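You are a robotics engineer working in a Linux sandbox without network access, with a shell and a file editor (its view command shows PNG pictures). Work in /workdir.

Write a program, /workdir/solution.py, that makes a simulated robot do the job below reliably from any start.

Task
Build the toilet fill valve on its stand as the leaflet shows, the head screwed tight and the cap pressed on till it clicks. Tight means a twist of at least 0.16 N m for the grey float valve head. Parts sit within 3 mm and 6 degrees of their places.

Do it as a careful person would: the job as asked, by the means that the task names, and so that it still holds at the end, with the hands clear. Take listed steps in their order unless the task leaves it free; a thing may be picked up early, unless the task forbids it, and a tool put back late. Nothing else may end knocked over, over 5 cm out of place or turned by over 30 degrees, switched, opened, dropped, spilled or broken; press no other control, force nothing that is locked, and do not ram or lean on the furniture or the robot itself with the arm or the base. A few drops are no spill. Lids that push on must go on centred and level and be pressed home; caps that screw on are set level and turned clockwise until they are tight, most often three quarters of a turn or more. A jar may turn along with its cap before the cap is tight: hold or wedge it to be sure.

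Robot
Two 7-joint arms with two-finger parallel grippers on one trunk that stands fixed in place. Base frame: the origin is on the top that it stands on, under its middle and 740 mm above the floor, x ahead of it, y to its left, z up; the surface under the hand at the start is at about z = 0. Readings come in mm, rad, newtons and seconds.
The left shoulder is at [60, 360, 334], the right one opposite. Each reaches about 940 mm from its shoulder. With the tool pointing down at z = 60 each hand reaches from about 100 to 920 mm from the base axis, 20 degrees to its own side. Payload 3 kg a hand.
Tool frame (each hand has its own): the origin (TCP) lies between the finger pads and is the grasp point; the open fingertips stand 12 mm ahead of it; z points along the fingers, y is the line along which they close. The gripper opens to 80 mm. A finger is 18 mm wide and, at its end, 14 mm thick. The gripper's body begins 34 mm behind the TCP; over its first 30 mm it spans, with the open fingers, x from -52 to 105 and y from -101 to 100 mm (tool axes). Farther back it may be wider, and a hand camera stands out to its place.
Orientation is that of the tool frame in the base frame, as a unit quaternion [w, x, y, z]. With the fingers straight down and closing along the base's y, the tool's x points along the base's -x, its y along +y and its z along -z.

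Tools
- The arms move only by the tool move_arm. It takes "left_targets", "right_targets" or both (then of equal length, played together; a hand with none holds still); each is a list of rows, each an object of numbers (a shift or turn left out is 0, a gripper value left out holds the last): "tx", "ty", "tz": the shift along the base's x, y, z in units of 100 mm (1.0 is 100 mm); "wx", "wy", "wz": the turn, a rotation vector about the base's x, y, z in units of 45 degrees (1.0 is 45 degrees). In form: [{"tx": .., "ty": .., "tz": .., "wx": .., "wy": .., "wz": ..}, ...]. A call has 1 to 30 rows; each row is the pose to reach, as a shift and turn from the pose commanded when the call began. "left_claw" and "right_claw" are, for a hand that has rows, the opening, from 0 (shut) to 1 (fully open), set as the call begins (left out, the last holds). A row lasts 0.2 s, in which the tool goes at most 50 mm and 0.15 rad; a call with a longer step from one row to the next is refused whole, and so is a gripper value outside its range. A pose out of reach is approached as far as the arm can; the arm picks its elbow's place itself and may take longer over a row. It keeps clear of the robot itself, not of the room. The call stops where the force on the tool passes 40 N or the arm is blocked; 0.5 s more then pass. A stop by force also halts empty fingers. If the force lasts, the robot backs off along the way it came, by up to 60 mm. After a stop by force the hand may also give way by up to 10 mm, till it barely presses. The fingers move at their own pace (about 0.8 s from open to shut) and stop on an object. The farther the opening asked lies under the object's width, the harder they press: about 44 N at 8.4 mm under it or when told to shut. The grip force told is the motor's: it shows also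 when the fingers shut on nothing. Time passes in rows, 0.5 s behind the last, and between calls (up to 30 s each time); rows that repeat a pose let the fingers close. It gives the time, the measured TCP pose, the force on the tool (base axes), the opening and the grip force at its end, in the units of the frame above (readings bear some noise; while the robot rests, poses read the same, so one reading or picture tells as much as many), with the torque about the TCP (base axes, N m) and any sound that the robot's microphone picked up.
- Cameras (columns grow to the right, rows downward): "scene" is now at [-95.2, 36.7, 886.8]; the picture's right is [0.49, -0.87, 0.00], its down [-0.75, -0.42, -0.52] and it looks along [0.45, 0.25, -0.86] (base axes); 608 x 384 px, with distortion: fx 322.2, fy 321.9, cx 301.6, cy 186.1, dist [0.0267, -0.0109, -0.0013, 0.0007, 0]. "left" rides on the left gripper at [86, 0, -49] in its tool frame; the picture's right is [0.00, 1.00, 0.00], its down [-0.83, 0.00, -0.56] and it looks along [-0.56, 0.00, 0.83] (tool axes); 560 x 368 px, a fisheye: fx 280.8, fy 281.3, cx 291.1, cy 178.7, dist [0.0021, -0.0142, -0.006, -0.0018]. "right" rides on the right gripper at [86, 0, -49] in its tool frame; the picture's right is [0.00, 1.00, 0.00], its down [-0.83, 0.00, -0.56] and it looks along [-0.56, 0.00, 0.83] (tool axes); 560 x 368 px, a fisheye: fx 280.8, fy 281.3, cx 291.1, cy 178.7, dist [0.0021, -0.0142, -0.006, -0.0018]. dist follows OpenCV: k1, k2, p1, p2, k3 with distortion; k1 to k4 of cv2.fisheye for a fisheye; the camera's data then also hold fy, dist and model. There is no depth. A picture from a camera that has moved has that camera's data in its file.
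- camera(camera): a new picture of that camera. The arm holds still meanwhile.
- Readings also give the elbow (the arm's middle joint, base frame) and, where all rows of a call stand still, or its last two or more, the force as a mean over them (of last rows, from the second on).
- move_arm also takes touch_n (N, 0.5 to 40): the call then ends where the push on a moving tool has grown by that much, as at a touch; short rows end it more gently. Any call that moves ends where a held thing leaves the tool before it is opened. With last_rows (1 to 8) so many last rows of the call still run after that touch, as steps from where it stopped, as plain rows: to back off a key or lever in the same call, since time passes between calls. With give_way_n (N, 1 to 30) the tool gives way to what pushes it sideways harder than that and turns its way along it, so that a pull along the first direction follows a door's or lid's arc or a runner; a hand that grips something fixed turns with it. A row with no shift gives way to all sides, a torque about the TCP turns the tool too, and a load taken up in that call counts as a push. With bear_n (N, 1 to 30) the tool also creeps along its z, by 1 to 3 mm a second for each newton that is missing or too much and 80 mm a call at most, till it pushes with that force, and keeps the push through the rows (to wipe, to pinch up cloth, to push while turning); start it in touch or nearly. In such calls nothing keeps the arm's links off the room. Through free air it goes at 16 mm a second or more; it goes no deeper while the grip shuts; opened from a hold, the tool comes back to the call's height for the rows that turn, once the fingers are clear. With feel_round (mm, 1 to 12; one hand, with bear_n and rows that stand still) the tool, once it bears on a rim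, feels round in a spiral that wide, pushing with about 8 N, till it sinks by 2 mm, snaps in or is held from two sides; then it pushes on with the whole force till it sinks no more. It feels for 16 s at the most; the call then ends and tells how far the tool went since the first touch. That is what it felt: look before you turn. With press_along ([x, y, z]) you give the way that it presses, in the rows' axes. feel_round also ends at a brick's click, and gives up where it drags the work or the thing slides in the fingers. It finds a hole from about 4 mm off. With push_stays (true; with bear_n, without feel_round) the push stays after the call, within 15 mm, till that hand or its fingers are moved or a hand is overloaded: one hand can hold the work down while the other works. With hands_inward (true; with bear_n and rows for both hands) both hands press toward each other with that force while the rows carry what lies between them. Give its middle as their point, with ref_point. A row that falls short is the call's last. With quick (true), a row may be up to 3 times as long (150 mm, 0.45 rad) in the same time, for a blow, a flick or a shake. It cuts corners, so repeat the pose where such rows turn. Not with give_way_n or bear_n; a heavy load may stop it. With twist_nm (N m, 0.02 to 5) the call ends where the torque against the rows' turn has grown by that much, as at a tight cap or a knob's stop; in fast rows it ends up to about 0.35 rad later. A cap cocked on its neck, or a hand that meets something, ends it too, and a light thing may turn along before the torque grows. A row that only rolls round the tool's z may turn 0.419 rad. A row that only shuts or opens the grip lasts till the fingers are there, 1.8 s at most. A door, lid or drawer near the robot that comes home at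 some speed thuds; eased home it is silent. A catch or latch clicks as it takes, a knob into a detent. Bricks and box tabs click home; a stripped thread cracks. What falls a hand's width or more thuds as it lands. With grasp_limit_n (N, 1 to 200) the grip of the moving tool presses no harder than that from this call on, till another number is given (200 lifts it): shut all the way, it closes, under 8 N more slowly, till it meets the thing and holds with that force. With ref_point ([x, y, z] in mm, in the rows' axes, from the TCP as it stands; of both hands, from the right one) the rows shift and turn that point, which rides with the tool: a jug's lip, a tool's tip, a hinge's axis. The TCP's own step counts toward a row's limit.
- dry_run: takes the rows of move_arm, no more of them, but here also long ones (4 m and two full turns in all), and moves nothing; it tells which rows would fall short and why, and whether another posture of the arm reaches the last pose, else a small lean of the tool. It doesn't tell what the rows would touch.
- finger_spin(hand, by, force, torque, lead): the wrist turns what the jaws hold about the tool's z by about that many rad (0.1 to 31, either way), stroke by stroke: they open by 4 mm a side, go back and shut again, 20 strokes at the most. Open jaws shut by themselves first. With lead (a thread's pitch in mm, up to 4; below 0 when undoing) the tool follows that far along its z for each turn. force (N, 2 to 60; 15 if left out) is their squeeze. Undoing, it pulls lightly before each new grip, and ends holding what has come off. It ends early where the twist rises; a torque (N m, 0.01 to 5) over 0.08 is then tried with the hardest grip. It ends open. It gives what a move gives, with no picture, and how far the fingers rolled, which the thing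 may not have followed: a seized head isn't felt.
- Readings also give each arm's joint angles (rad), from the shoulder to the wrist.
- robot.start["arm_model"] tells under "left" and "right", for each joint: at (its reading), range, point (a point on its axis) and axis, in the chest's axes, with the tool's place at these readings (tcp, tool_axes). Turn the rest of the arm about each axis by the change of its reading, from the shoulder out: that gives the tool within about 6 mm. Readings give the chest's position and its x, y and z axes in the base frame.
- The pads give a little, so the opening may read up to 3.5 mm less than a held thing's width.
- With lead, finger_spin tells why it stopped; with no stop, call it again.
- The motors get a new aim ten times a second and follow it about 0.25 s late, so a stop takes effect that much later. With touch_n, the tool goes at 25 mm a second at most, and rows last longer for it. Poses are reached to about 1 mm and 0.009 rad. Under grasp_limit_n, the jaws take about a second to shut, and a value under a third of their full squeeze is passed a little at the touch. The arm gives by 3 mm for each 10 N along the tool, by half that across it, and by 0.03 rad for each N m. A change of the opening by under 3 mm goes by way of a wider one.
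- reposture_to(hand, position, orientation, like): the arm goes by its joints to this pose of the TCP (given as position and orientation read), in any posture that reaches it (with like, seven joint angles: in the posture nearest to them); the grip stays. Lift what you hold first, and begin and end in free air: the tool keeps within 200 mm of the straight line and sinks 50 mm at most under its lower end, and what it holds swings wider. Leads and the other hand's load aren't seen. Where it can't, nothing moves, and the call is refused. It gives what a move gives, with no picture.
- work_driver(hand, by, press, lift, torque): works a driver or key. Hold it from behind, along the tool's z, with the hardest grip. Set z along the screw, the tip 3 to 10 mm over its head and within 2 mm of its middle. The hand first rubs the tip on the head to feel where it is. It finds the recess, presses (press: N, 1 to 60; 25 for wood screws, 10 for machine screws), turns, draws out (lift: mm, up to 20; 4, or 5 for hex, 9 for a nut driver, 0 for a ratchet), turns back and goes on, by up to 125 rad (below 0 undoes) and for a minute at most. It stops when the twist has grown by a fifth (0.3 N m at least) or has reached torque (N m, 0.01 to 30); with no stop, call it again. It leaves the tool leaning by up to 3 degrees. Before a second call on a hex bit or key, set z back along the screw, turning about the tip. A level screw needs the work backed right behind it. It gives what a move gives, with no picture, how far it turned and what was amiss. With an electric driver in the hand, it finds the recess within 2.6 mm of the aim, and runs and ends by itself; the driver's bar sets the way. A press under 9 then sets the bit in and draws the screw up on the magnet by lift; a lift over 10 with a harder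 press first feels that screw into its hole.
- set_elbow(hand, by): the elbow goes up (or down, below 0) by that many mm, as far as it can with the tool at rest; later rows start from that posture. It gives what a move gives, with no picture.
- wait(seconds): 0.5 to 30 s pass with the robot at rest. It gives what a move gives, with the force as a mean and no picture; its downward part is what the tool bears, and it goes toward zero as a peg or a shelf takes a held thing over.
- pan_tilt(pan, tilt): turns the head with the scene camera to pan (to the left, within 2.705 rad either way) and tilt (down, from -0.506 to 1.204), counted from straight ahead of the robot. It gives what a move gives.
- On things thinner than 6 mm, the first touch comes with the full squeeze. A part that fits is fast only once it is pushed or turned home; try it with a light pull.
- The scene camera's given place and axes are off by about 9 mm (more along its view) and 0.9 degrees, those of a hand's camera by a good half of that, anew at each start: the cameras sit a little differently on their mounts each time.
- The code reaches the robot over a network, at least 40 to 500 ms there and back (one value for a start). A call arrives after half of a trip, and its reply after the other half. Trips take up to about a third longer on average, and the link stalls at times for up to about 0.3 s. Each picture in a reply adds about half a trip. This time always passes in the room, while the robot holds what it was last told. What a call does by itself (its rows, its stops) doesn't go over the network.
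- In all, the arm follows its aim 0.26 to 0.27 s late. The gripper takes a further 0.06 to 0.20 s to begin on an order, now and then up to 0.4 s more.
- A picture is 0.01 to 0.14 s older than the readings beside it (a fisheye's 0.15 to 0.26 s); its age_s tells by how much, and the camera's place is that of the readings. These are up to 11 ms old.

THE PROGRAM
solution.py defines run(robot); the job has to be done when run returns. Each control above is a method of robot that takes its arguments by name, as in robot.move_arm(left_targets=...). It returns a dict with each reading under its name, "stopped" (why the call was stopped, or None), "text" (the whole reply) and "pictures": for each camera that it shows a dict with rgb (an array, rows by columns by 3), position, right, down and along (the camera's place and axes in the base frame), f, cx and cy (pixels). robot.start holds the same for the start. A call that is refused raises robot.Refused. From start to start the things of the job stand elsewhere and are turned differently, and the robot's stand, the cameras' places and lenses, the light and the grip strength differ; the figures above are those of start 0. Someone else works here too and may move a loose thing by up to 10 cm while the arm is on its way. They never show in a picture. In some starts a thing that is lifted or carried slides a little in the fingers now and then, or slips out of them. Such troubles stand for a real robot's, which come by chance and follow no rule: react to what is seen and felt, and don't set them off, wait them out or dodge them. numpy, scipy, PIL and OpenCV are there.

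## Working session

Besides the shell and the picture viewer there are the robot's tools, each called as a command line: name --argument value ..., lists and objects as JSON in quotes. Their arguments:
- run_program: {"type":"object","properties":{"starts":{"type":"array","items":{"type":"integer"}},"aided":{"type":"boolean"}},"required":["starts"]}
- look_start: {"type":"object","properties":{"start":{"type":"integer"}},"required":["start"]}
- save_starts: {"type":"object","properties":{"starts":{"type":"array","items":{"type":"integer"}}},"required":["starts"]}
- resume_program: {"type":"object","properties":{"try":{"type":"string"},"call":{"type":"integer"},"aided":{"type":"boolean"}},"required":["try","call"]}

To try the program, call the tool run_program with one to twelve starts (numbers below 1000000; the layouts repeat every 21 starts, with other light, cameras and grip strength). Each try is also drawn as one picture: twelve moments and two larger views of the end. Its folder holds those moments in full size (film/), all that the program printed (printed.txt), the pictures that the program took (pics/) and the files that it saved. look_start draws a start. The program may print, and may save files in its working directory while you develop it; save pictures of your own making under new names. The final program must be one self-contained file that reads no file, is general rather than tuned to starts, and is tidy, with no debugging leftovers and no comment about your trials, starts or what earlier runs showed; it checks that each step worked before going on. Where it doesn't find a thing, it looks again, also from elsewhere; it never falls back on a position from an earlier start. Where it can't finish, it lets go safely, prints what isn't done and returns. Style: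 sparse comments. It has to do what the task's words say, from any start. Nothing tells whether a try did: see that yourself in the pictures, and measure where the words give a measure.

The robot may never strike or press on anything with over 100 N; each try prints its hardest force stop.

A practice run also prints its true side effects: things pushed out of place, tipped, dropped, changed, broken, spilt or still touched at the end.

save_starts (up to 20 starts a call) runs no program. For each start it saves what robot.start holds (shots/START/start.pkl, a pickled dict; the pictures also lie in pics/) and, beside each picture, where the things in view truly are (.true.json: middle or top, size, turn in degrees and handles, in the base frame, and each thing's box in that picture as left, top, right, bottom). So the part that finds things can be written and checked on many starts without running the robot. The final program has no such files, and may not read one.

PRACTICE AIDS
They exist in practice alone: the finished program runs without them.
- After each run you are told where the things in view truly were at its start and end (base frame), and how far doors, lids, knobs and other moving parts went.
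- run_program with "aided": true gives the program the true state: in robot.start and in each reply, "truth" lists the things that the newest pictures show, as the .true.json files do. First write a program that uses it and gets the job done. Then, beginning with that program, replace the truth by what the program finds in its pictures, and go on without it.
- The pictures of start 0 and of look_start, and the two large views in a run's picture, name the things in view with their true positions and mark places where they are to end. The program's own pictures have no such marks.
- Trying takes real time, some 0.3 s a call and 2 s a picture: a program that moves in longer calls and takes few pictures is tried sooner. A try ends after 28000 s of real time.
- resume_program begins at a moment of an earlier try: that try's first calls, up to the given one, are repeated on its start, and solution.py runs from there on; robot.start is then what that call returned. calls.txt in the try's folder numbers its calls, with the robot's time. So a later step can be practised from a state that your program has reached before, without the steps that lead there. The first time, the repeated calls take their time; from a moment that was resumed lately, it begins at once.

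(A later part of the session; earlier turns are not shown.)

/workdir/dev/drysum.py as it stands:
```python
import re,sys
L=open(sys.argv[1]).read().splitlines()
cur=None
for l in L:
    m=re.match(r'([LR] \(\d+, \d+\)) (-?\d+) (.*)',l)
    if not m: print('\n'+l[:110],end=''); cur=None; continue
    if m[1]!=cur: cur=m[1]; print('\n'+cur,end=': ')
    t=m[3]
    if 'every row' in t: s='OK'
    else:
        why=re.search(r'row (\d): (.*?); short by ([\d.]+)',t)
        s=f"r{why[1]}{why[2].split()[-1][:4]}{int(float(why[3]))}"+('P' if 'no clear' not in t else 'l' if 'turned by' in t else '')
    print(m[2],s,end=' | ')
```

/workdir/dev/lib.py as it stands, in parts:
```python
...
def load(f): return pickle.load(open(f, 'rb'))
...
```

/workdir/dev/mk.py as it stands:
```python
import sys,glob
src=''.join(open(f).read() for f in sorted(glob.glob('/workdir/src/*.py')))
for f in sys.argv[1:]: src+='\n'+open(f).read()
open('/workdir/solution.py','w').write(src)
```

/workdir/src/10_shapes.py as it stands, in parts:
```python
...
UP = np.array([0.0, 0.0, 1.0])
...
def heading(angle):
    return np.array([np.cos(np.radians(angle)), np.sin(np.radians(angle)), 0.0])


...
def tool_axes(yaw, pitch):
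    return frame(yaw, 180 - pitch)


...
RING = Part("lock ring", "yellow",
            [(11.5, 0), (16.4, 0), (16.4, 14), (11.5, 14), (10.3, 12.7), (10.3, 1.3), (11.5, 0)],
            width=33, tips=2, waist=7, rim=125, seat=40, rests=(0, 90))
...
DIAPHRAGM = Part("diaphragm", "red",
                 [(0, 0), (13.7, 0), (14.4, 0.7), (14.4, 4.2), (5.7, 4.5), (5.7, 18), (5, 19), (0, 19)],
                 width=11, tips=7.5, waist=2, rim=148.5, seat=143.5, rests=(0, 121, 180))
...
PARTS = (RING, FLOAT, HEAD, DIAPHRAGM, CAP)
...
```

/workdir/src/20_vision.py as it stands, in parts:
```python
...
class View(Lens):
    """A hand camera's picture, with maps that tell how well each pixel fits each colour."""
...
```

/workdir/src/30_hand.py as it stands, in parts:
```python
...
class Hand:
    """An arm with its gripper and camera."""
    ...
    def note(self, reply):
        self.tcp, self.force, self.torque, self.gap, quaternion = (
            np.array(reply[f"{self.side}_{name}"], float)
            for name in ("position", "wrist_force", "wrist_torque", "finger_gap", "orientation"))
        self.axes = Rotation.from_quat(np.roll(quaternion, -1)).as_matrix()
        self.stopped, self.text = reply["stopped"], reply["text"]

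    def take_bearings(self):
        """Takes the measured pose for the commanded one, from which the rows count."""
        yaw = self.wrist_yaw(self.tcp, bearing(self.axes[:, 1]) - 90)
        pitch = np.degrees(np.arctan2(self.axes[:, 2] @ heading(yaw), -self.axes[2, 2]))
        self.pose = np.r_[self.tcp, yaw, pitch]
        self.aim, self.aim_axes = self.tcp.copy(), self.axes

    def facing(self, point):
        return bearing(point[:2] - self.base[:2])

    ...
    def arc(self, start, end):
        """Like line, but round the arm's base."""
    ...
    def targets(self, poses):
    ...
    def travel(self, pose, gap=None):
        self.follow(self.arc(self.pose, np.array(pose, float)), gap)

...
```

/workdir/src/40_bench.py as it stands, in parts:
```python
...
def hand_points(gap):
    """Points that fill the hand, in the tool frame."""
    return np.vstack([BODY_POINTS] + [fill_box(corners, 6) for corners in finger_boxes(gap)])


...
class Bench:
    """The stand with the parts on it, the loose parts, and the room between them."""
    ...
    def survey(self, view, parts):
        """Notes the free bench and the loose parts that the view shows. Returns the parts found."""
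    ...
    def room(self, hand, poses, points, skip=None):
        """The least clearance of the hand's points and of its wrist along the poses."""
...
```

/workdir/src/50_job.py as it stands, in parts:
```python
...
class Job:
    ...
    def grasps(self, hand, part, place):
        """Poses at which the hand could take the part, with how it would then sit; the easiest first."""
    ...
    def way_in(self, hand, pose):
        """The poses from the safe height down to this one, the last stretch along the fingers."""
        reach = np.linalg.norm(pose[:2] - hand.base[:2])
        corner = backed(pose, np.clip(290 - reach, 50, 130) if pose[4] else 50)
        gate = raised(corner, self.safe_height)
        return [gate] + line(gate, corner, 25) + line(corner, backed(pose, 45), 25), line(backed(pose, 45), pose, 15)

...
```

```bash
cd /workdir/dev; cat > t_plan.py <<'E'
from lib import *
np.set_printoptions(suppress=True,precision=1,linewidth=200)
class FH(Hand):
    def __init__(s,side='left'):
        s.side=side; s.sense=1 if side=='left' else -1; s.base=np.array([60,360*s.sense,0.]); s.pose=np.array([370,350,320,0,-25.])
def pv(f):
    d=load(f); v=View(d['pic'],d['p'],d['R'],d['gap'],d['mount'],d['white']); v.d=d; return v
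if __name__=='__main__':
  for f,part,n in (('../runs/016_start7/p6.pkl',RING,0),('../runs/016_start1/p31.pkl',DIAPHRAGM,3)):
    job=Job.__new__(Job); B=job.bench=Bench([np.array([60,360,0]),np.array([60,-360,0])]); B.stand=np.array([288,180,0.]); B.mounted=list(PARTS[:n])
    B.survey(pv(f),PARTS[n:]); h=FH(); print({p.name:B.loose[p].spot for p in B.loose})
    pts=hand_points(part.width+10); out={}
    for pose,hold in job.grasps(h,part,B.loose[part]):
        de,la=job.way_in(h,pose)
        out.setdefault(int(pose[4]),{})[round(pose[3]-h.facing(pose))]=(round(B.room(h,la,pts,part)),round(B.room(h,de,pts,part)),round(B.room(h,h.arc(h.pose,de[0]),pts)))
    for k,v in out.items(): print(k,*[f'{a}:{b[0]},{b[1]},{b[2]}' for a,b in sorted(v.items())])
E
python3 t_plan.py
```

```text
{'lock ring': array([191.7, 287.5]), 'float': array([399.8, 218.1]), 'diaphragm': array([387.7, 290.9]), 'top cap': array([233.6, 427.8]), 'valve head': array([402.6, 359.5])}
-32 -30:1,5,56 -15:-8,4,59 0:2,1,54 15:1,9,55 30:2,0,58
-40 -45:-4,-4,45 -30:-8,-7,49 -15:-8,-6,49 0:-7,-6,45 15:-6,0,49 30:-2,-2,51 45:3,2,53
-47 -45:-4,-4,45 -30:-8,-8,45 -15:-11,-7,45 0:-7,-6,45 15:-7,-5,45 30:-9,-2,49 45:-4,-7,53
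-53 -45:-4,-7,46 -30:-8,-8,45 -15:-13,-8,45 0:-10,-7,45 15:-9,-5,46 30:-16,-2,46 45:-12,-10,48
-58 -60:-9,-5,49 -45:-4,-7,46 -30:-8,-8,39 -15:-12,-8,39 0:-12,-8,42 15:-9,-5,34 30:-16,-2,32 45:-11,-13,32 60:-13,-14,47
{'diaphragm': array([205.7, 274.3]), 'top cap': array([295. , 497.4])}
-24 -30:-5,-3,49 -15:-2,-3,51 0:-9,-7,46 15:-5,-2,47 30:-20,-9,53
-32 -45:-18,-15,45 -30:-20,-18,45 -15:-15,-16,45 0:-18,-19,45 15:-19,-9,45 30:-19,-17,50 45:-17,-17,60
-40 -45:-21,-15,45 -30:-19,-21,45 -15:-19,-17,45 0:-19,-19,45 15:-20,-15,45 30:-20,-17,48 45:-17,-17,63
24 -195:-24,-24,49 -180:-9,-7,46 -165:-5,-2,47 -150:-20,-9,53
-47 -60:-20,-18,45 -45:-23,-16,45 -30:-24,-21,45 -15:-22,-23,45 0:-24,-20,45 15:-23,-16,45 30:-21,-21,48 45:-17,-16,66 60:-6,2,79
-53 -60:-21,-20,46 -45:-25,-17,45 -30:-26,-21,45 -15:-23,-24,45 0:-24,-20,45 15:-25,-20,46 30:-22,-22,48 45:-17,-16,64 60:-6,7,83
-58 -60:-20,-20,46 -45:-24,-21,46 -30:-26,-21,39 -15:-25,-24,39 0:-25,-22,39 15:-24,-22,39 30:-22,-21,39 45:-17,-17,41 60:-6,11,68
```

```bash
cd /workdir; for r in 004 005 008 009; do echo == $r; sed -n '/^def run/,$p' runs/${r}_start0/solution.py | head -14 | cut -c1-200; grep -c "another posture" runs/${r}_start0/printed.txt; grep "another posture" runs/${r}_start0/printed.txt | head -5 | cut -c1-220; done
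```

```text
== 004
def run(robot):
    a = Arm(robot); b = Arm(robot, 'right')
    a.go([350, 330, 300], tool(0, 0))
    P = [(232,364), (158,271), (192,304), (175,280), (198,171), (233,428), (218,516), (217,379), (269,416), (250,359), (276,512), (300,290)]
    for p in P:
        for yaw in [0, 45, 90, -45, -90, -135, -175]:
            r = dry(a, [p[0], p[1], 14], yaw)
            print('L', p, yaw, r['text'].replace('\n', ' | '))
    print(r)
    a.go([250, 700, 350], tool(0, 0)); a.show()
    b.r = a.r
    b.go([330, 100, 300], tool(0, 0)); b.show()
    for p in P:
        for yaw in [0, 45, 90, 135, 175, -45]:
47
L (232, 364) 45 left hand would fall short: row 2, 3 (row 2: joint 2, 4 at its end (1 is at the shoulder); short by 57.0 mm and 0.297 rad; another posture of the arm reaches the last pose)
L (232, 364) -45 left hand would fall short: row 2, 3 (row 2: the arm would meet the robot's body; short by 69.0 mm and 0.367 rad; another posture of the arm reaches the last pose)
L (232, 364) -135 left hand would fall short: row 2, 3 (row 2: the arm would meet the robot's body; short by 58.0 mm and 0.925 rad; another posture of the arm reaches the last pose)
L (232, 364) -175 left hand would fall short: row 2, 3 (row 2: the arm would meet the robot's body; short by 64.0 mm and 1.344 rad; another posture of the arm reaches the last pose)
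L (198, 171) 0 left hand would fall short: row 3 (row 3: joint 2, 4 at its end (1 is at the shoulder); short by 207.0 mm and 0.0 rad; another posture of the arm reaches the last pose)
== 005
def run(robot):
    a = Arm(robot); b = Arm(robot, 'right')
    b.go([400, 30, 330], tool(0, 0))
    a.go([400, 330, 400], tool(-90, 0))
    a.go([400, 330, 370], tool(-90, 45)); a.show()
    def shot(n):
        a.pic(n); b.r = robot.wait(seconds=0.5); pickle.dump((b.p, b.R.as_matrix()), open(n+'_b.pkl', 'wb'))
    b.go([400, 80, 330], tool(0, 0)); shot('g0')
    b.go([400, 110, 330], tool(90, 0)); shot('g1')
    b.go([400, 80, 330], tool(0, 0))
    b.go([400, 80, 330], tool(-90, 0)); shot('g2')
    b.go([400, -100, 330], tool(0, 0))
    a.go([400, 330, 400], tool(-90, 0))
    a.go([400, 330, 300], tool(0, 0))
67
L (218, 516) 0 left hand would fall short: row 2, 3 (row 2: joint 4 at its end (1 is at the shoulder); short by 67.0 mm and 0.0 rad; another posture of the arm reaches the last pose)
L (269, 416) 0 left hand would fall short: row 2, 3 (row 2: the arm would meet the robot's body; short by 77.0 mm and 0.0 rad; another posture of the arm reaches the last pose)
L (253, 296) -10 left hand would fall short: row 2, 3 (row 2: the arm would meet the robot's body; short by 14.0 mm and 0.0 rad; another posture of the arm reaches the last pose)
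L (239, 510) 0 left hand would fall short: row 2, 3 (row 2: joint 4 at its end (1 is at the shoulder); short by 51.0 mm and 0.0 rad; another posture of the arm reaches the last pose)
L (300, 420) 0 left hand would fall short: row 2 (row 2: joint 4 at its end (1 is at the shoulder); short by 21.0 mm and 0.0 rad; another posture of the arm reaches the last pose)
== 008
def run(robot):
    a = Arm(robot)
    S = np.array([288.2, 180.2, 0])
    Z = np.zeros(3)
    a.go(claw=0.8, hold=3)
    a.go(S + [0, 0, 142.5], tool(-50))
    a.go(S + [0, 0, 142.5], tool(60))
    for i in range(8):
        a.rows([(Z, Z)]*(1 if i < 4 else 5)); print(a.p - S)
    a.go(claw=0, grasp_limit_n=30); short(a, 'shut')
    done = 0
    for k in range(9):
        a.rows([(Z, np.array([0, 0, -0.05*(i+1)])) for i in range(8)], bear_n=3, twist_nm=0.12); short(a, 'turn')
        if a.r['stopped']: break
0
== 009
def run(robot):
    a = Arm(robot)
    S = np.array([288.2, 180.2, 0])
    Z = np.zeros(3)
    for st in range(7):
        a.go(claw=0.8, hold=3); z = a.p[2]
        a.go(S + [0, 0, z], tool(-50))
        a.go(S + [0, 0, z], tool(60))
        a.go(claw=0, grasp_limit_n=30); short(a, 'shut')
        a.rows([(Z, np.array([0, 0, -0.1*(i+1)])) for i in range(30)], bear_n=3, twist_nm=0.1); short(a, 'turn')
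        if a.r['stopped']: break
    for k in range(22):
        w = np.array([0, 0, -0.035 if k < 12 else -0.07])
        a.rows([(Z, w)]*4); short(a, 'step')
0
```

```bash
cd /workdir; python3 dev/drysum.py runs/004_start0/printed.txt | grep ^L | cut -c1-200; cat > dev/x_post.py <<'E'
def run(robot):
    a, b = Hand(robot,'left'), Hand(robot,'right')
    b.travel([380,-250,380,0,0])
    a.travel([370,350,320,0,-25],gap=45)
    def code(pose):
        t = robot.dry_run(**a.targets([np.array(pose,float)]))['text']
        return 'O' if 'fall short' not in t else 'P' if 'another posture' in t else '.'
    for be in (-40, 10):
      for pitch in (0, 10, 20, -10):
        print(be, pitch, *[f'{r}:'+''.join(code([*(a.base+heading(be)*r)[:2], 18, be+dy, pitch]) for dy in range(-180,180,45)) for r in (120,135,150,170,200,230)])
    for r, z in ((170, 200), (170, 120), (150,150), (200,200)):
      for dy in (180, 135, -135):
        p = a.base + heading(0)*r + UP*z; q = Rotation.from_matrix(tool_axes(dy, 0)).as_quat()
        try:
            t = robot.reposture_to(hand='left', position=p.tolist(), orientation=np.roll(q, 1).tolist()); a.note(t); a.take_bearings()
            print(r, z, dy, t['left_joint angles'], t['left_elbow'], t['time'], t['stopped'])
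        except robot.Refused as e: print(r, z, dy, e)
E
python3 dev/mk.py dev/x_post.py
```

```text
L (232, 364): 0 r2body65l | 45 r2shou57P | 90 r2body65l | -45 r2body69P | -90 r2shou55l | -135 r2body58P | -175 r2body64P | 
L (158, 271): 0 r1shou7 | 45 r1shou8 | 90 r1shou9 | -45 r1body22 | -90 r1shou7 | -135 r1body7 | -175 r1shou6 | 
L (192, 304): 0 r2shou89 | 45 r2shou87 | 90 r1body7 | -45 r1body10 | -90 r2body86 | -135 r2shou84 | -175 r2body87l | 
L (175, 280): 0 r2shou100 | 45 r2shou101 | 90 r2shou101 | -45 r2shou100 | -90 r2shou99 | -135 r2shou99 | -175 r2shou99l | 
L (198, 171): 0 r3shou207P | 45 r3shou207P | 90 r3shou206P | -45 r3shou207P | -90 r3shou202P | -135 r3shou201P | -175 r3shou203P | 
L (233, 428): 0 r2body79l | 45 r2shou63l | 90 r2body69l | -45 r2body78l | -90 r2shou61l | -135 r2body70P | -175 r2body74P | 
L (218, 516): 0 r2body107P | 45 r2body93P | 90 r2shou71P | -45 r2shou67P | -90 r2body82P | -135 r2body95P | -175 r2shou61P | 
L (217, 379): 0 r2body81 | 45 r2shou71l | 90 r2body78 | -45 r2body84l | -90 r2shou69 | -135 r2body70P | -175 r2body78P | 
L (269, 416): 0 r2body40P | 45 r2shou28P | 90 r2body33P | -45 r2shou25P | -90 r2shou24P | -135 r2body33P | -175 r2shou24P | 
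L (250, 359): 0 r2body49l | 45 r2shou42P | 90 r2body49l | -45 r2body53P | -90 r2shou39l | -135 r2body44P | -175 r2body48P | 
L (276, 512): 0 OK | 45 OK | 90 OK | -45 OK | -90 OK | -135 r3body173P | -175 r3body171P | 
L (300, 290): 0 r3body184P | 45 r3body200P | 90 r3body185P | -45 r3body196P | -90 r3body194P | -135 r3body193P | -175 r3body194P | 
```

run_program --starts '[2]' --aided true

```text
start 2: the program ran to its end; ended at 121 s after 398 calls; force stops 0; side effects: none; picture: runs/017_start2/film.png
truly, at the start (base frame, mm): yellow lock ring middle [198.0, 171.0, 7.0], turned -50.0 degrees; black float middle [389.0, 333.0, 22.0], turned -84.0 degrees; red diaphragm middle [169.0, 263.0, 10.0], turned -81.0 degrees; grey float valve head middle [399.0, 427.0, 19.0], turned -95.0 degrees; teal top cap middle [336.0, 463.0, 14.0], turned -86.0 degrees; mixer leaflet middle [547.0, -240.0, 133.0], turned -90.0 degrees; fill valve leaflet middle [546.0, 299.0, 133.0], turned -91.0 degrees; mixer lever middle [249.0, -137.0, 128.0], turned -35.0 degrees; chrome dome middle [268.0, -110.0, 100.0], turned -35.0 degrees
truly, at the end (base frame, mm): yellow lock ring middle [198.0, 171.0, 7.0], turned -50.0 degrees; black float middle [389.0, 333.0, 22.0], turned -84.0 degrees; red diaphragm middle [169.0, 263.0, 10.0], turned -81.0 degrees; grey float valve head middle [399.0, 427.0, 19.0], turned -95.0 degrees; teal top cap middle [336.0, 463.0, 14.0], turned -86.0 degrees; mixer lever middle [249.0, -137.0, 128.0], turned -35.0 degrees; chrome dome middle [268.0, -110.0, 100.0], turned -35.0 degrees; mixer leaflet middle [547.0, -240.0, 133.0], turned -90.0 degrees; fill valve leaflet middle [546.0, 299.0, 133.0], turned -91.0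 degrees; new cartridge middle [357.0, -246.0, 33.0], turned -35.0 degrees; scrap tray middle [318.0, -365.0, 13.0], turned -90.0 degrees
-40 0 120:........ 135:........ 150:........ 170:PP.P.... 200:PP.P.P.P 230:POOOOPPP
-40 10 120:........ 135:........ 150:P....... 170:PP.....P 200:PP.P.P.P 230:POOPPPPO
-40 20 120:........ 135:........ 150:PP...... 170:PP.....P 200:PO.P...P 230:POOP.PPO
-40 -10 120:........ 135:........ 150:........ 170:...P.P.. 200:PP.POP.P 230:PPOOOOOP
10 0 120:........ 135:........ 150:........ 170:PP.P.... 200:PP.P.P.P 230:POOOOOOO
10 10 120:........ 135:........ 150:PP...... 170:PP.....P 200:PP.P.P.P 230:POOPPPOO
10 20 120:........ 135:P....... 150:PP...... 170:PP.....P 200:OO.P...O 230:OOOPPPOO
10 -10 120:........ 135:........ 150:........ 170:P..P.P.. 200:PP.POO.P 230:PPOOOOOP
170 200 180 it found no way there; nothing moved
170 200 135 it found no way there; nothing moved
170 200 -135 it found no way there; nothing moved
170 120 180 [0.871, -0.171, -0.733, 2.911, 2.829, -0.377, 0.44] [106.6, 389.4, 655.5] 99.6 None
170 120 135 it found no way there; nothing moved
170 120 -135 [2.304, 0.168, -2.443, 2.915, -2.836, -0.372, 0.358] [105.8, 332.0, 656.1] 108.4 None
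150 150 180 [-2.381, 0.37, 2.588, 2.983, 2.742, -0.517, 0.59] [53.5, 424.0, 656.3] 118.1 None
150 150 135 [-2.559, 0.337, 2.714, 2.972, 2.845, -0.497, -0.346] [49.5, 405.0, 656.2] 120.3 None
150 150 -135 it found no way there; nothing moved
200 200 180 it found no way there; nothing moved
200 200 135 it found no way there; nothing moved
200 200 -135 it found no way there; nothing moved
```

```bash
cd /workdir && ls . src dev && wc -l src/*.py && cat src/10_shapes.py src/20_vision.py
```

```text
.:
dev
pics
runs
shots
solution.py
src
start0

dev:
ba.py
base.py
cal012.pkl
cal012b.pkl
cam.py
crop.py
dbg.py
drysum.py
lib.py
mk.py
mont.py
ortho.py
p003.npy
prof
resume.py
t_bench.py
t_cal.py
t_det.py
t_det2.py
t_maps.py
t_over.py
t_plan.py
t_prof.py
t_side.py
t_stand.py
t_tint.py
x_lean.py
x_post.py
x_run.py
x_seal.py

src:
10_shapes.py
20_vision.py
30_hand.py
40_bench.py
50_job.py
  150 src/10_shapes.py
  265 src/20_vision.py
  125 src/30_hand.py
  126 src/40_bench.py
  285 src/50_job.py
  951 total
"""Builds the toilet fill valve: lock ring, float, head, diaphragm and cap, in that order.

Lengths are in mm. A hand's pose is (x, y, z, yaw, pitch), its angles in degrees: at 0, 0 the
fingers point down and the camera looks ahead; a positive pitch lowers the camera.
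"""
import cv2
import numpy as np
from scipy.optimize import least_squares
from scipy.spatial.transform import Rotation

UP = np.array([0.0, 0.0, 1.0])
FLAT = np.array([1.0, 1.0, 0.0])


class Trouble(Exception):
    """A step did not go as it should."""


def unit(v):
    return v / (np.linalg.norm(v, axis=-1, keepdims=True) + 1e-12)


def ramp(v, low, high):
    return np.clip((v - low) / (high - low), 0, 1)


def wrap(angle):
    return (angle + 180) % 360 - 180


def bearing(v):
    return np.degrees(np.arctan2(v[1], v[0]))


def heading(angle):
    return np.array([np.cos(np.radians(angle)), np.sin(np.radians(angle)), 0.0])


def turn(vector):
    return cv2.Rodrigues(np.asarray(vector, float))[0]


def frame(yaw, pitch):
    """Axes of a thing that is turned about the vertical and then tipped about its own y."""
    return turn(UP * np.radians(yaw)) @ turn([0, np.radians(pitch), 0])


def tool_axes(yaw, pitch):
    return frame(yaw, 180 - pitch)


def tilt_of(axes):
    return np.degrees(np.arccos(np.clip(axes[2, 2], -1, 1)))


def box_corners(low, high):
    return np.array(np.meshgrid(*zip(low, high))).reshape(3, -1).T


class Lathed:
    """A round thing, given by its profile of (radius, height) points."""

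    def __init__(self, profile):
        self.profile = np.array(profile, float)
        self.radius, self.height = self.profile.max(0)
        self.r0, self.z0 = self.profile[:-1].T
        dr, dz = np.diff(self.profile, axis=0).T
        self.dz = np.where(dz == 0, 1e-3, dz)
        self.slope = dr / self.dz

    def depth(self, eye, points):
        """Distance from the eye to the thing along the rays through the points."""
        d = unit(points - eye)
        r = self.r0 + self.slope * (eye[2] - self.z0)
        k = self.slope * d[:, 2:]
        a = (d[:, :2] ** 2).sum(1)[:, None] - k * k
        b = (d[:, :2] @ eye[:2])[:, None] - r * k
        square = b * b - a * (eye[:2] @ eye[:2] - r * r)
        root = np.sqrt(np.abs(square))
        t = np.stack([-b - root, -b + root]) / (a + 1e-15)
        along = (eye[2] + t * d[:, 2:] - self.z0) / self.dz
        return np.where((square > 0) & (along >= 0) & (along <= 1) & (t > 0), t, np.inf).min((0, 2))

    def edges(self, eye):
        """Visible edge points, their outward normals, and which of them lie on the outline."""
        start, reach = np.arctan2(eye[1], eye[0]), np.hypot(*eye[:2]) + 1e-6
        points, tangents = [], []
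        for r, z in self.profile[self.profile[:, 0] > 0]:
            a = start + np.linspace(0, 2 * np.pi, int(12 + 2 * r), endpoint=False)
            points.append(np.c_[r * np.cos(a), r * np.sin(a), z + 0 * a])
            tangents.append(np.c_[-np.sin(a), np.cos(a), 0 * a])
        for r, z, dz, k in zip(self.r0, self.z0, self.dz, self.slope):
            cosine = (r + k * (eye[2] - z)) / reach
            if abs(cosine) < 1 and abs(dz) > 3:
                s = np.linspace(0, dz, int(abs(dz) / 2.5) + 2)[1:-1, None]
                for a in start + np.arccos(cosine) * np.array([1, -1]):
                    out = np.array([np.cos(a), np.sin(a), 0])
                    points.append(out * r + UP * z + s * (out * k + UP))
                    tangents.append(out * k + UP + 0 * s)
        points, tangents = np.vstack(points), np.vstack(tangents)
        normals = unit(np.cross(tangents, points - eye))
        one, other = (self.depth(eye, points + s * normals) for s in (0.25, -0.25))
        normals[other > one] *= -1
        far = np.maximum(one, other)
        seen = far > np.linalg.norm(points - eye, axis=1) - 0.7
        return points[seen], normals[seen], np.isinf(far[seen])


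class Part(Lathed):
    def __init__(self, name, colour, profile, width, tips, waist, rim, seat, rests):
        super().__init__(profile)
        self.name, self.colour = name, colour
        self.outline = "grey" if colour == "black" else colour  # gloss makes black look grey
        self.width = width  # where it is gripped
        self.tips = tips    # height of the fingertips over its foot when it is gripped upright
        self.waist = waist  # height of the TCP over its foot when it is gripped otherwise
        self.rim = rim      # height of the edge that its foot has to pass on the way to its seat
        self.seat = seat    # height of its foot in the finished valve
        self.rests = rests  # tilts at which it can lie on the bench

    def lying(self, x, y, yaw, tilt):
        """Foot and axes of the part at rest on the bench with its middle over x, y."""
        axes = frame(yaw, tilt)
        r, z = self.profile.T
        lowest = (z * axes[2, 2] - r * abs(axes[2, 0])).min()
        return np.array([x, y, -lowest]) - axes[:, 2] * FLAT * self.height / 2, axes


RING = Part("lock ring", "yellow",
            [(11.5, 0), (16.4, 0), (16.4, 14), (11.5, 14), (10.3, 12.7), (10.3, 1.3), (11.5, 0)],
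            width=33, tips=2, waist=7, rim=125, seat=40, rests=(0, 90))
FLOAT = Part("float", "black",
             [(11.2, 0), (22, 0), (26.5, 4), (26.7, 34), (23.8, 42), (11.2, 44.2), (11.2, 0)],
             width=53, tips=22, waist=24, rim=125, seat=54, rests=(0, 90, 180))
HEAD = Part("valve head", "grey",
            [(0, 28), (10.3, 28), (10.3, 0), (14, 0), (14, 15), (21.4, 15), (21.4, 30), (18, 30),
             (18, 37.5), (15, 37.5), (15, 32.5), (2.7, 32.5), (0, 32.5)],
            width=43, tips=14, waist=22, rim=125, seat=111, rests=(0, 64, 90, 180))
DIAPHRAGM = Part("diaphragm", "red",
                 [(0, 0), (13.7, 0), (14.4, 0.7), (14.4, 4.2), (5.7, 4.5), (5.7, 18), (5, 19), (0, 19)],
                 width=11, tips=7.5, waist=2, rim=148.5, seat=143.5, rests=(0, 121, 180))
CAP = Part("top cap", "teal",
           [(0, 24), (18.5, 24), (18.5, 0), (21.4, 0), (21.4, 25), (19, 27.3), (0, 27.3)],
           width=43, tips=7, waist=14, rim=148.5, seat=141, rests=(0, 90, 180))
PARTS = (RING, FLOAT, HEAD, DIAPHRAGM, CAP)

STEM = Lathed([(20, 9), (20, 14), (13.5, 14), (13.5, 40), (9.9, 40), (9.9, 123.1), (8.5, 125), (5.8, 125),
               (5.8, 60), (0, 60)])
BASE_PLATE = (42.1, 62.2, 1.9, 2.9)  # half sizes, heights of the near and far edges
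WHITE_PLATE = (37.9, 43.9, 7.2, 7.4)


# ---------------------------------------------------------------- seeing

BENCH_TINT = np.array([-0.155, -0.125])  # log(red / green), log(blue / green) against grey
CELL = 2.5
GROUND = np.moveaxis(np.mgrid[-60:700:CELL, -160:840:CELL, 0:1][..., 0], 0, 2)


def finger_boxes(gap):
    """Corners of the blocks that make up the two fingers, in the tool frame."""
    blocks = (((-9, 0, -5), (9, 14, 12)), ((-10, 9, -16), (10, 22, -5)), ((-11, 12, -34), (11, 28, -16)))
    return [(box_corners(*b) + [0, gap / 2, 0]) * [1, side, 1] for b in blocks for side in (1, -1)]


class Lens:
    """A hand camera's geometry for one picture. The mount is its offset from the TCP and its skew."""

    def __init__(self, picture, tcp, mount):
        u, _, v = np.linalg.svd(np.array([picture["right"], picture["down"], picture["along"]]).T)
        self.told, self.tcp = u @ v, tcp
        self.focal = np.array([picture["f"], picture["fy"]])
        self.centre = np.array([picture["cx"], picture["cy"]])
        self.bend = np.append(np.array(picture["dist"])[::-1], 1)
        self.remount(mount)

    def remount(self, mount):
        self.eye = self.tcp + self.told @ mount[:3]
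        self.axes = self.told @ turn(np.radians(mount[3:]))

    def project(self, points):
        q = (points - self.eye) @ self.axes
        r = np.hypot(q[..., 0], q[..., 1]) + 1e-9
        angle = np.minimum(np.arctan2(r, q[..., 2]), 1.4)
        scale = angle * np.polyval(self.bend, angle ** 2) / r
        return q[..., :2] * scale[..., None] * self.focal + self.centre


class View(Lens):
    """A hand camera's picture, with maps that tell how well each pixel fits each colour."""

    def __init__(self, picture, tcp, tool, gap, mount, white=None):
        super().__init__(picture, tcp, mount)
        self.tool = tool
        self.rgb = picture["rgb"].astype(np.float32)
        self.clear = self._unblocked(gap)
        logs = np.log(cv2.GaussianBlur(self.rgb, (0, 0), 0.8) + 6)
        tint = logs[..., ::2] - logs[..., 1:2]
        if white is None:
            green = (self.clear > 0) & (tint.max(2) < 0) & (tint.sum(2) < -0.15)
            white = np.median(tint[green], axis=0) - BENCH_TINT if green.any() else np.zeros(2)
        self.white = white
        self.maps = self._colours(*np.moveaxis(tint - white, 2, 0), logs.mean(2))

    def _unblocked(self, gap):
        rows, columns = np.indices(self.rgb.shape[:2])
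        clear = np.uint8(np.hypot(columns - self.centre[0], rows - self.centre[1]) < 0.98 * self.focal[0])
        body = np.array([(x, y, z) for y in np.linspace(-102, 102, 9) for x, z in ((-19, -33), (19, -33), (19, -90))])
        for corners in finger_boxes(gap) + [body[i:i + 6] for i in range(0, 24, 3)]:
            pixels = self.project(self.tcp + corners @ self.tool.T)
            cv2.fillConvexPoly(clear, cv2.convexHull(np.int32(pixels.round())), 0)
        return np.float32(cv2.erode(clear, np.ones((5, 5)), borderValue=0))

    def _colours(self, a, b, light):
        maps = {"yellow": ramp(-b, 0.15, 0.35) * ramp(a, -0.09, 0.0) * ramp(-b - a, 0.05, 0.2),
                "red": ramp(a + b, 0.15, 0.35) * ramp(a, 0.2, 0.4),
                "teal": ramp(b - a, 0.15, 0.3) * ramp(-a, 0.15, 0.3) * ramp(-a - 2 * b, 0, 0.15),
                "blue": ramp(b, 0.05, 0.17) * ramp(a + 2 * b, 0, 0.15)}
        plain = np.clip(1 - sum(maps.values()), 0, 1)
        maps["bench"] = plain * ramp(-a, 0.03, 0.07) * ramp(-a - b, 0.06, 0.14)
        light = light - np.average(light, weights=maps["bench"] * self.clear + 1e-4)
        lit = maps["bench"] * ramp(light, -0.95, -0.7)
        weight = np.float32(lit * self.clear + 1e-4)
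        light = light - cv2.GaussianBlur(weight * light, (0, 0), 25) / cv2.GaussianBlur(weight, (0, 0), 25)
        neutral = (plain - lit) * ramp(np.abs(a), 0.26, 0.18)
        maps["black"] = neutral * ramp(light, -0.1, -0.4)
        maps["grey"] = neutral * ramp(light, 0.75, 0.5)
        maps["white"] = neutral * ramp(light, 0.1, 0.4)
        return {name: np.float32(m) for name, m in maps.items()}

    @staticmethod
    def read(image, pixels, how=cv2.INTER_LINEAR):
        pixels = np.float32(pixels)
        return cv2.remap(image, pixels[..., 0], pixels[..., 1], how)

    def from_above(self, image, height):
        """The image laid out over the bench, as if all in it were at that height."""
        return self.read(image * self.clear, self.project(GROUND + UP * height))

    def fill(self, part, foot, axes):
        """How much more of the part's colour lies just within its outline than just outside."""
        points, normals, outline = part.edges((self.eye - foot) @ axes)
        outline &= np.hypot(*points.T[:2]) > 12
        step = normals[outline] * np.clip(np.linalg.norm(self.eye - foot) / 100, 1.5, 3)
        pixels = self.project(foot + (points[outline] + np.array([-step, step])) @ axes.T)
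        inner, outer = self.read(self.maps[part.outline], pixels)
        clear = self.read(self.clear, pixels).min(0)
        return max((inner - outer) @ clear / max(clear.sum(), 0.3 * len(clear)), 0)

    def find_edges(self, points, normals, outline, colour, reach):
        """For each model edge point: the picture's edge beside it, its normal and its strength."""
        at = self.project(points)
        along = self.project(points + 0.1 * np.cross(unit(points - self.eye), normals)) - at
        across = unit(along[:, ::-1] * [1, -1])
        across *= np.sign((across * (self.project(points + 0.1 * normals) - at)).sum(1))[:, None]
        steps = np.arange(-reach - 2, reach + 2.01, 0.25)
        lines = at[:, None] + across[:, None] * steps[:, None]
        rgb = self.read(self.rgb, lines, cv2.INTER_CUBIC)
        inside = self.read(self.maps[colour], lines)
        sharp = np.linalg.norm(rgb[:, 10:-6] - rgb[:, 6:-10], axis=2) / (rgb.mean((1, 2))[:, None] + 20)
        fall = np.clip(inside[:, :-16] - inside[:, 16:], 0, 1)
        score = sharp * np.where(outline[:, None], 0.15 + fall, 0.3)
        if reach > 3:
            score = np.minimum(score, 0.1) + 0.3 * fall * outline[:, None]
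        steps = steps[8:-8]
        score = score * np.exp(-0.5 * (steps / reach) ** 2)
        i, k = np.arange(len(at)), np.clip(score.argmax(1), 1, len(steps) - 2)
        for _ in range(4):
            k = np.clip(k + (sharp[i, k + 1] > sharp[i, k]) - 1 * (sharp[i, k - 1] > sharp[i, k]), 1, len(steps) - 2)
        left, peak, right = sharp[i, k - 1], sharp[i, k], sharp[i, k + 1]
        offset = steps[k] + 0.125 * np.clip((left - right) / (left - 2 * peak + right - 1e-9), -1, 1)
        strength = ramp(peak, 0.02, 0.12) * (peak >= np.maximum(left, right))
        return at + across * offset[:, None], across, strength * np.where(outline, 0.4 + 0.6 * fall[i, k], 0.4)


def align(start, spread, views, place, edges, reaches):
    """Fits parameters so that the model's edges fall on those in the views.

    place(x) gives the model's origin and axes; edges(eye) lists its edges by colour.
    Returns the parameters and the share of the edges that the pictures bear out.
    """
    start = np.array(start, float)
    x = start.copy()
    for reach in reaches:
        origin, axes = place(x)
        matches = []
        for view in views:
            for colour, (points, normals, outline) in edges((view.eye - origin) @ axes):
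                keep = view.read(view.clear, view.project(origin + points @ axes.T)[None])[0] > 0.5
                if keep.sum() > 3:
                    found = view.find_edges(origin + points[keep] @ axes.T, normals[keep] @ axes.T,
                                            outline[keep], colour, reach)
                    matches.append((view, points[keep], *found, np.where(outline[keep], 1, 0.4)))
        if not matches:
            return x, 0.0

        def misses(y):
            o, a = place(y)
            return np.concatenate([((v.project(o + p @ a.T) - at) * n).sum(1) for v, p, at, n, *_ in matches])

        strength = np.concatenate([m[4] for m in matches])
        soft = max(reach / 4, 0.5)

        def costs(y):
            m = misses(y) / soft
            return np.append(np.sign(m) * np.sqrt(strength * np.log1p(m * m)), (y - start) / spread)

        x = least_squares(costs, x, x_scale=spread, max_nfev=8, ftol=1e-4).x
    return x, (strength * np.exp(-misses(x) ** 2)).sum() / sum(m[5].sum() for m in matches)


def stand_edges(eye, mounted):
    """Edges of the stand's two plates and stem that the eye sees past the mounted parts."""
    groups = []
    for colour, (*half, foot, top) in (("blue", BASE_PLATE), ("white", WHITE_PLATE)):
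        points, normals = [], []
        for i, side in ((0, 1), (0, -1), (1, 1), (1, -1)):
            out, run = np.eye(3)[i] * side, np.eye(3)[1 - i]
            line = out * half[i] + np.linspace(-0.9, 0.9, 24)[:, None] * run * half[1 - i]
            points.append(line + UP * (foot if eye @ out > half[i] else top))
            n = unit(np.cross(run, points[-1] - eye))
            normals.append(n * np.sign(n @ out)[:, None])
        points = np.vstack(points)
        groups.append((colour, (points, np.vstack(normals), np.isinf(STEM.depth(eye, points)))))
    groups = [(c, (p[seen], n[seen], seen[seen])) for c, (p, n, seen) in groups]
    points, normals, outline = STEM.edges(eye)
    upper = (points[:, 2] > 50) & (outline | (np.hypot(*points.T[:2]) < 6))
    groups.append(("grey", (points[upper], normals[upper], outline[upper])))
    for part in mounted:
        foot = UP * part.seat
        groups = [(c, tuple(v[np.isinf(part.depth(eye - foot, e[0] - foot))] for v in e)) for c, e in groups]
    return [g for g in groups if len(g[1][0])]


def calibrate(views, mount, stand, mounted):
    """Fits the camera's mount and the stand's (x, y, yaw) together. Returns them and the fit."""
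    def place(x):
        for view in views:
            view.remount(x[:6])
        return np.append(x[6:8], 0), frame(x[8], 0)

    x, fit = align(np.r_[mount, stand], np.array([5, 5, 5, 0.6, 0.6, 0.6, 10, 10, 5]), views, place,
                   lambda eye: stand_edges(eye, mounted), (16, 12, 8, 5, 3, 2, 2))
    place(x)
    return x[:6], x[6:], fit


def window_mean(image, window):
    return cv2.filter2D(image, -1, np.float32(window / window.sum()), borderType=cv2.BORDER_CONSTANT)


def find_stand(view):
    """The stand's rough (x, y, yaw), or None."""
    blue, white, bench = (view.from_above(view.maps[c], 5) for c in ("blue", "white", "bench"))
    offsets = np.moveaxis(np.mgrid[-95:96:CELL, -95:96:CELL], 0, 2)
    best = (0.35, None)
    for yaw in range(-90, 90, 6):
        u, v = np.moveaxis(np.abs(offsets @ frame(yaw, 0)[:2, :2]), 2, 0)
        beyond = np.maximum(u - BASE_PLATE[0], v - BASE_PLATE[1])
        score = (window_mean(blue, (beyond < -2) & (v > WHITE_PLATE[1] + 2))
                 * window_mean(white, (u < WHITE_PLATE[0]) & (v < WHITE_PLATE[1]) & (np.hypot(u, v) > 24))
                 * window_mean(bench, (beyond > 3) & (beyond < 12))).clip(0) ** 0.5
        if score.max() > best[0]:
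            best = score.max(), np.append(GROUND.reshape(-1, 3)[score.argmax(), :2], yaw)
    return best[1]


def likely_spots(view, part, taken):
    """Places where a patch of the part's colour and size lies on the bench, each with a score."""
    maps = view.maps
    colour = maps["grey"] * (1 - 0.6 * maps["black"]) if part is HEAD else maps[part.colour]
    height = 0.6 * part.height * (part is not DIAPHRAGM)
    colour, bench = view.from_above(colour, height), view.from_above(maps["bench"], height)
    distance = np.hypot(*np.mgrid[-50:51:CELL, -50:51:CELL]) - part.radius
    around = (distance > 6) & (distance < 16)
    score = ((window_mean(colour, distance < 0) - window_mean(colour, around))
             * ramp(window_mean(bench, around), 0.15, 0.55))
    score[view.from_above(taken, height) > 0.5] = 0
    spots = []
    while score.max() > 0.2 and len(spots) < 3:
        spots.append((GROUND.reshape(-1, 3)[score.argmax(), :2], score.max()))
        score[np.linalg.norm(GROUND[..., :2] - spots[-1][0], axis=2) < 30] = 0
    return spots


def silhouette(view, shapes):
    """Marks the pixels that these (shape, foot, axes) cover."""
    mask = np.zeros(view.clear.shape, np.float32)
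    around = np.array([heading(a) for a in range(0, 360, 20)])
    for shape, foot, axes in shapes:
        rings = shape.profile[:, None, :1] * around + shape.profile[:, None, 1:] * UP
        for pair in zip(rings, rings[1:]):
            pixels = view.project(foot + np.vstack(pair) @ axes.T)
            cv2.fillConvexPoly(mask, cv2.convexHull(np.int32(pixels.round())), 1)
    return mask


def fit_part(part, views, start, spread, place, slack, screens=()):
    """Fits a part that is within about slack mm of the start. Screens are (shape, foot) that may hide it.

    Returns the parameters and a score.
    """
    foot, axes = place(start)

    def edges(eye):
        points, normals, outline = part.edges(eye)
        seen = np.ones(len(points), bool)
        for shape, origin in screens:
            shift = foot - origin
            seen &= (shape.depth(shift + axes @ eye, shift + points @ axes.T)
                     > np.linalg.norm(points - eye, axis=1) - 1)
        return [(part.outline, (points[seen], normals[seen], outline[seen]))] if seen.any() else []

    pixels = slack * views[0].focal[0] / np.linalg.norm(views[0].eye - foot)
    return align(start, np.array(spread), views, place, edges, np.maximum(pixels * np.array([1, 0.6, 0.3, 0.1]), 2))
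```

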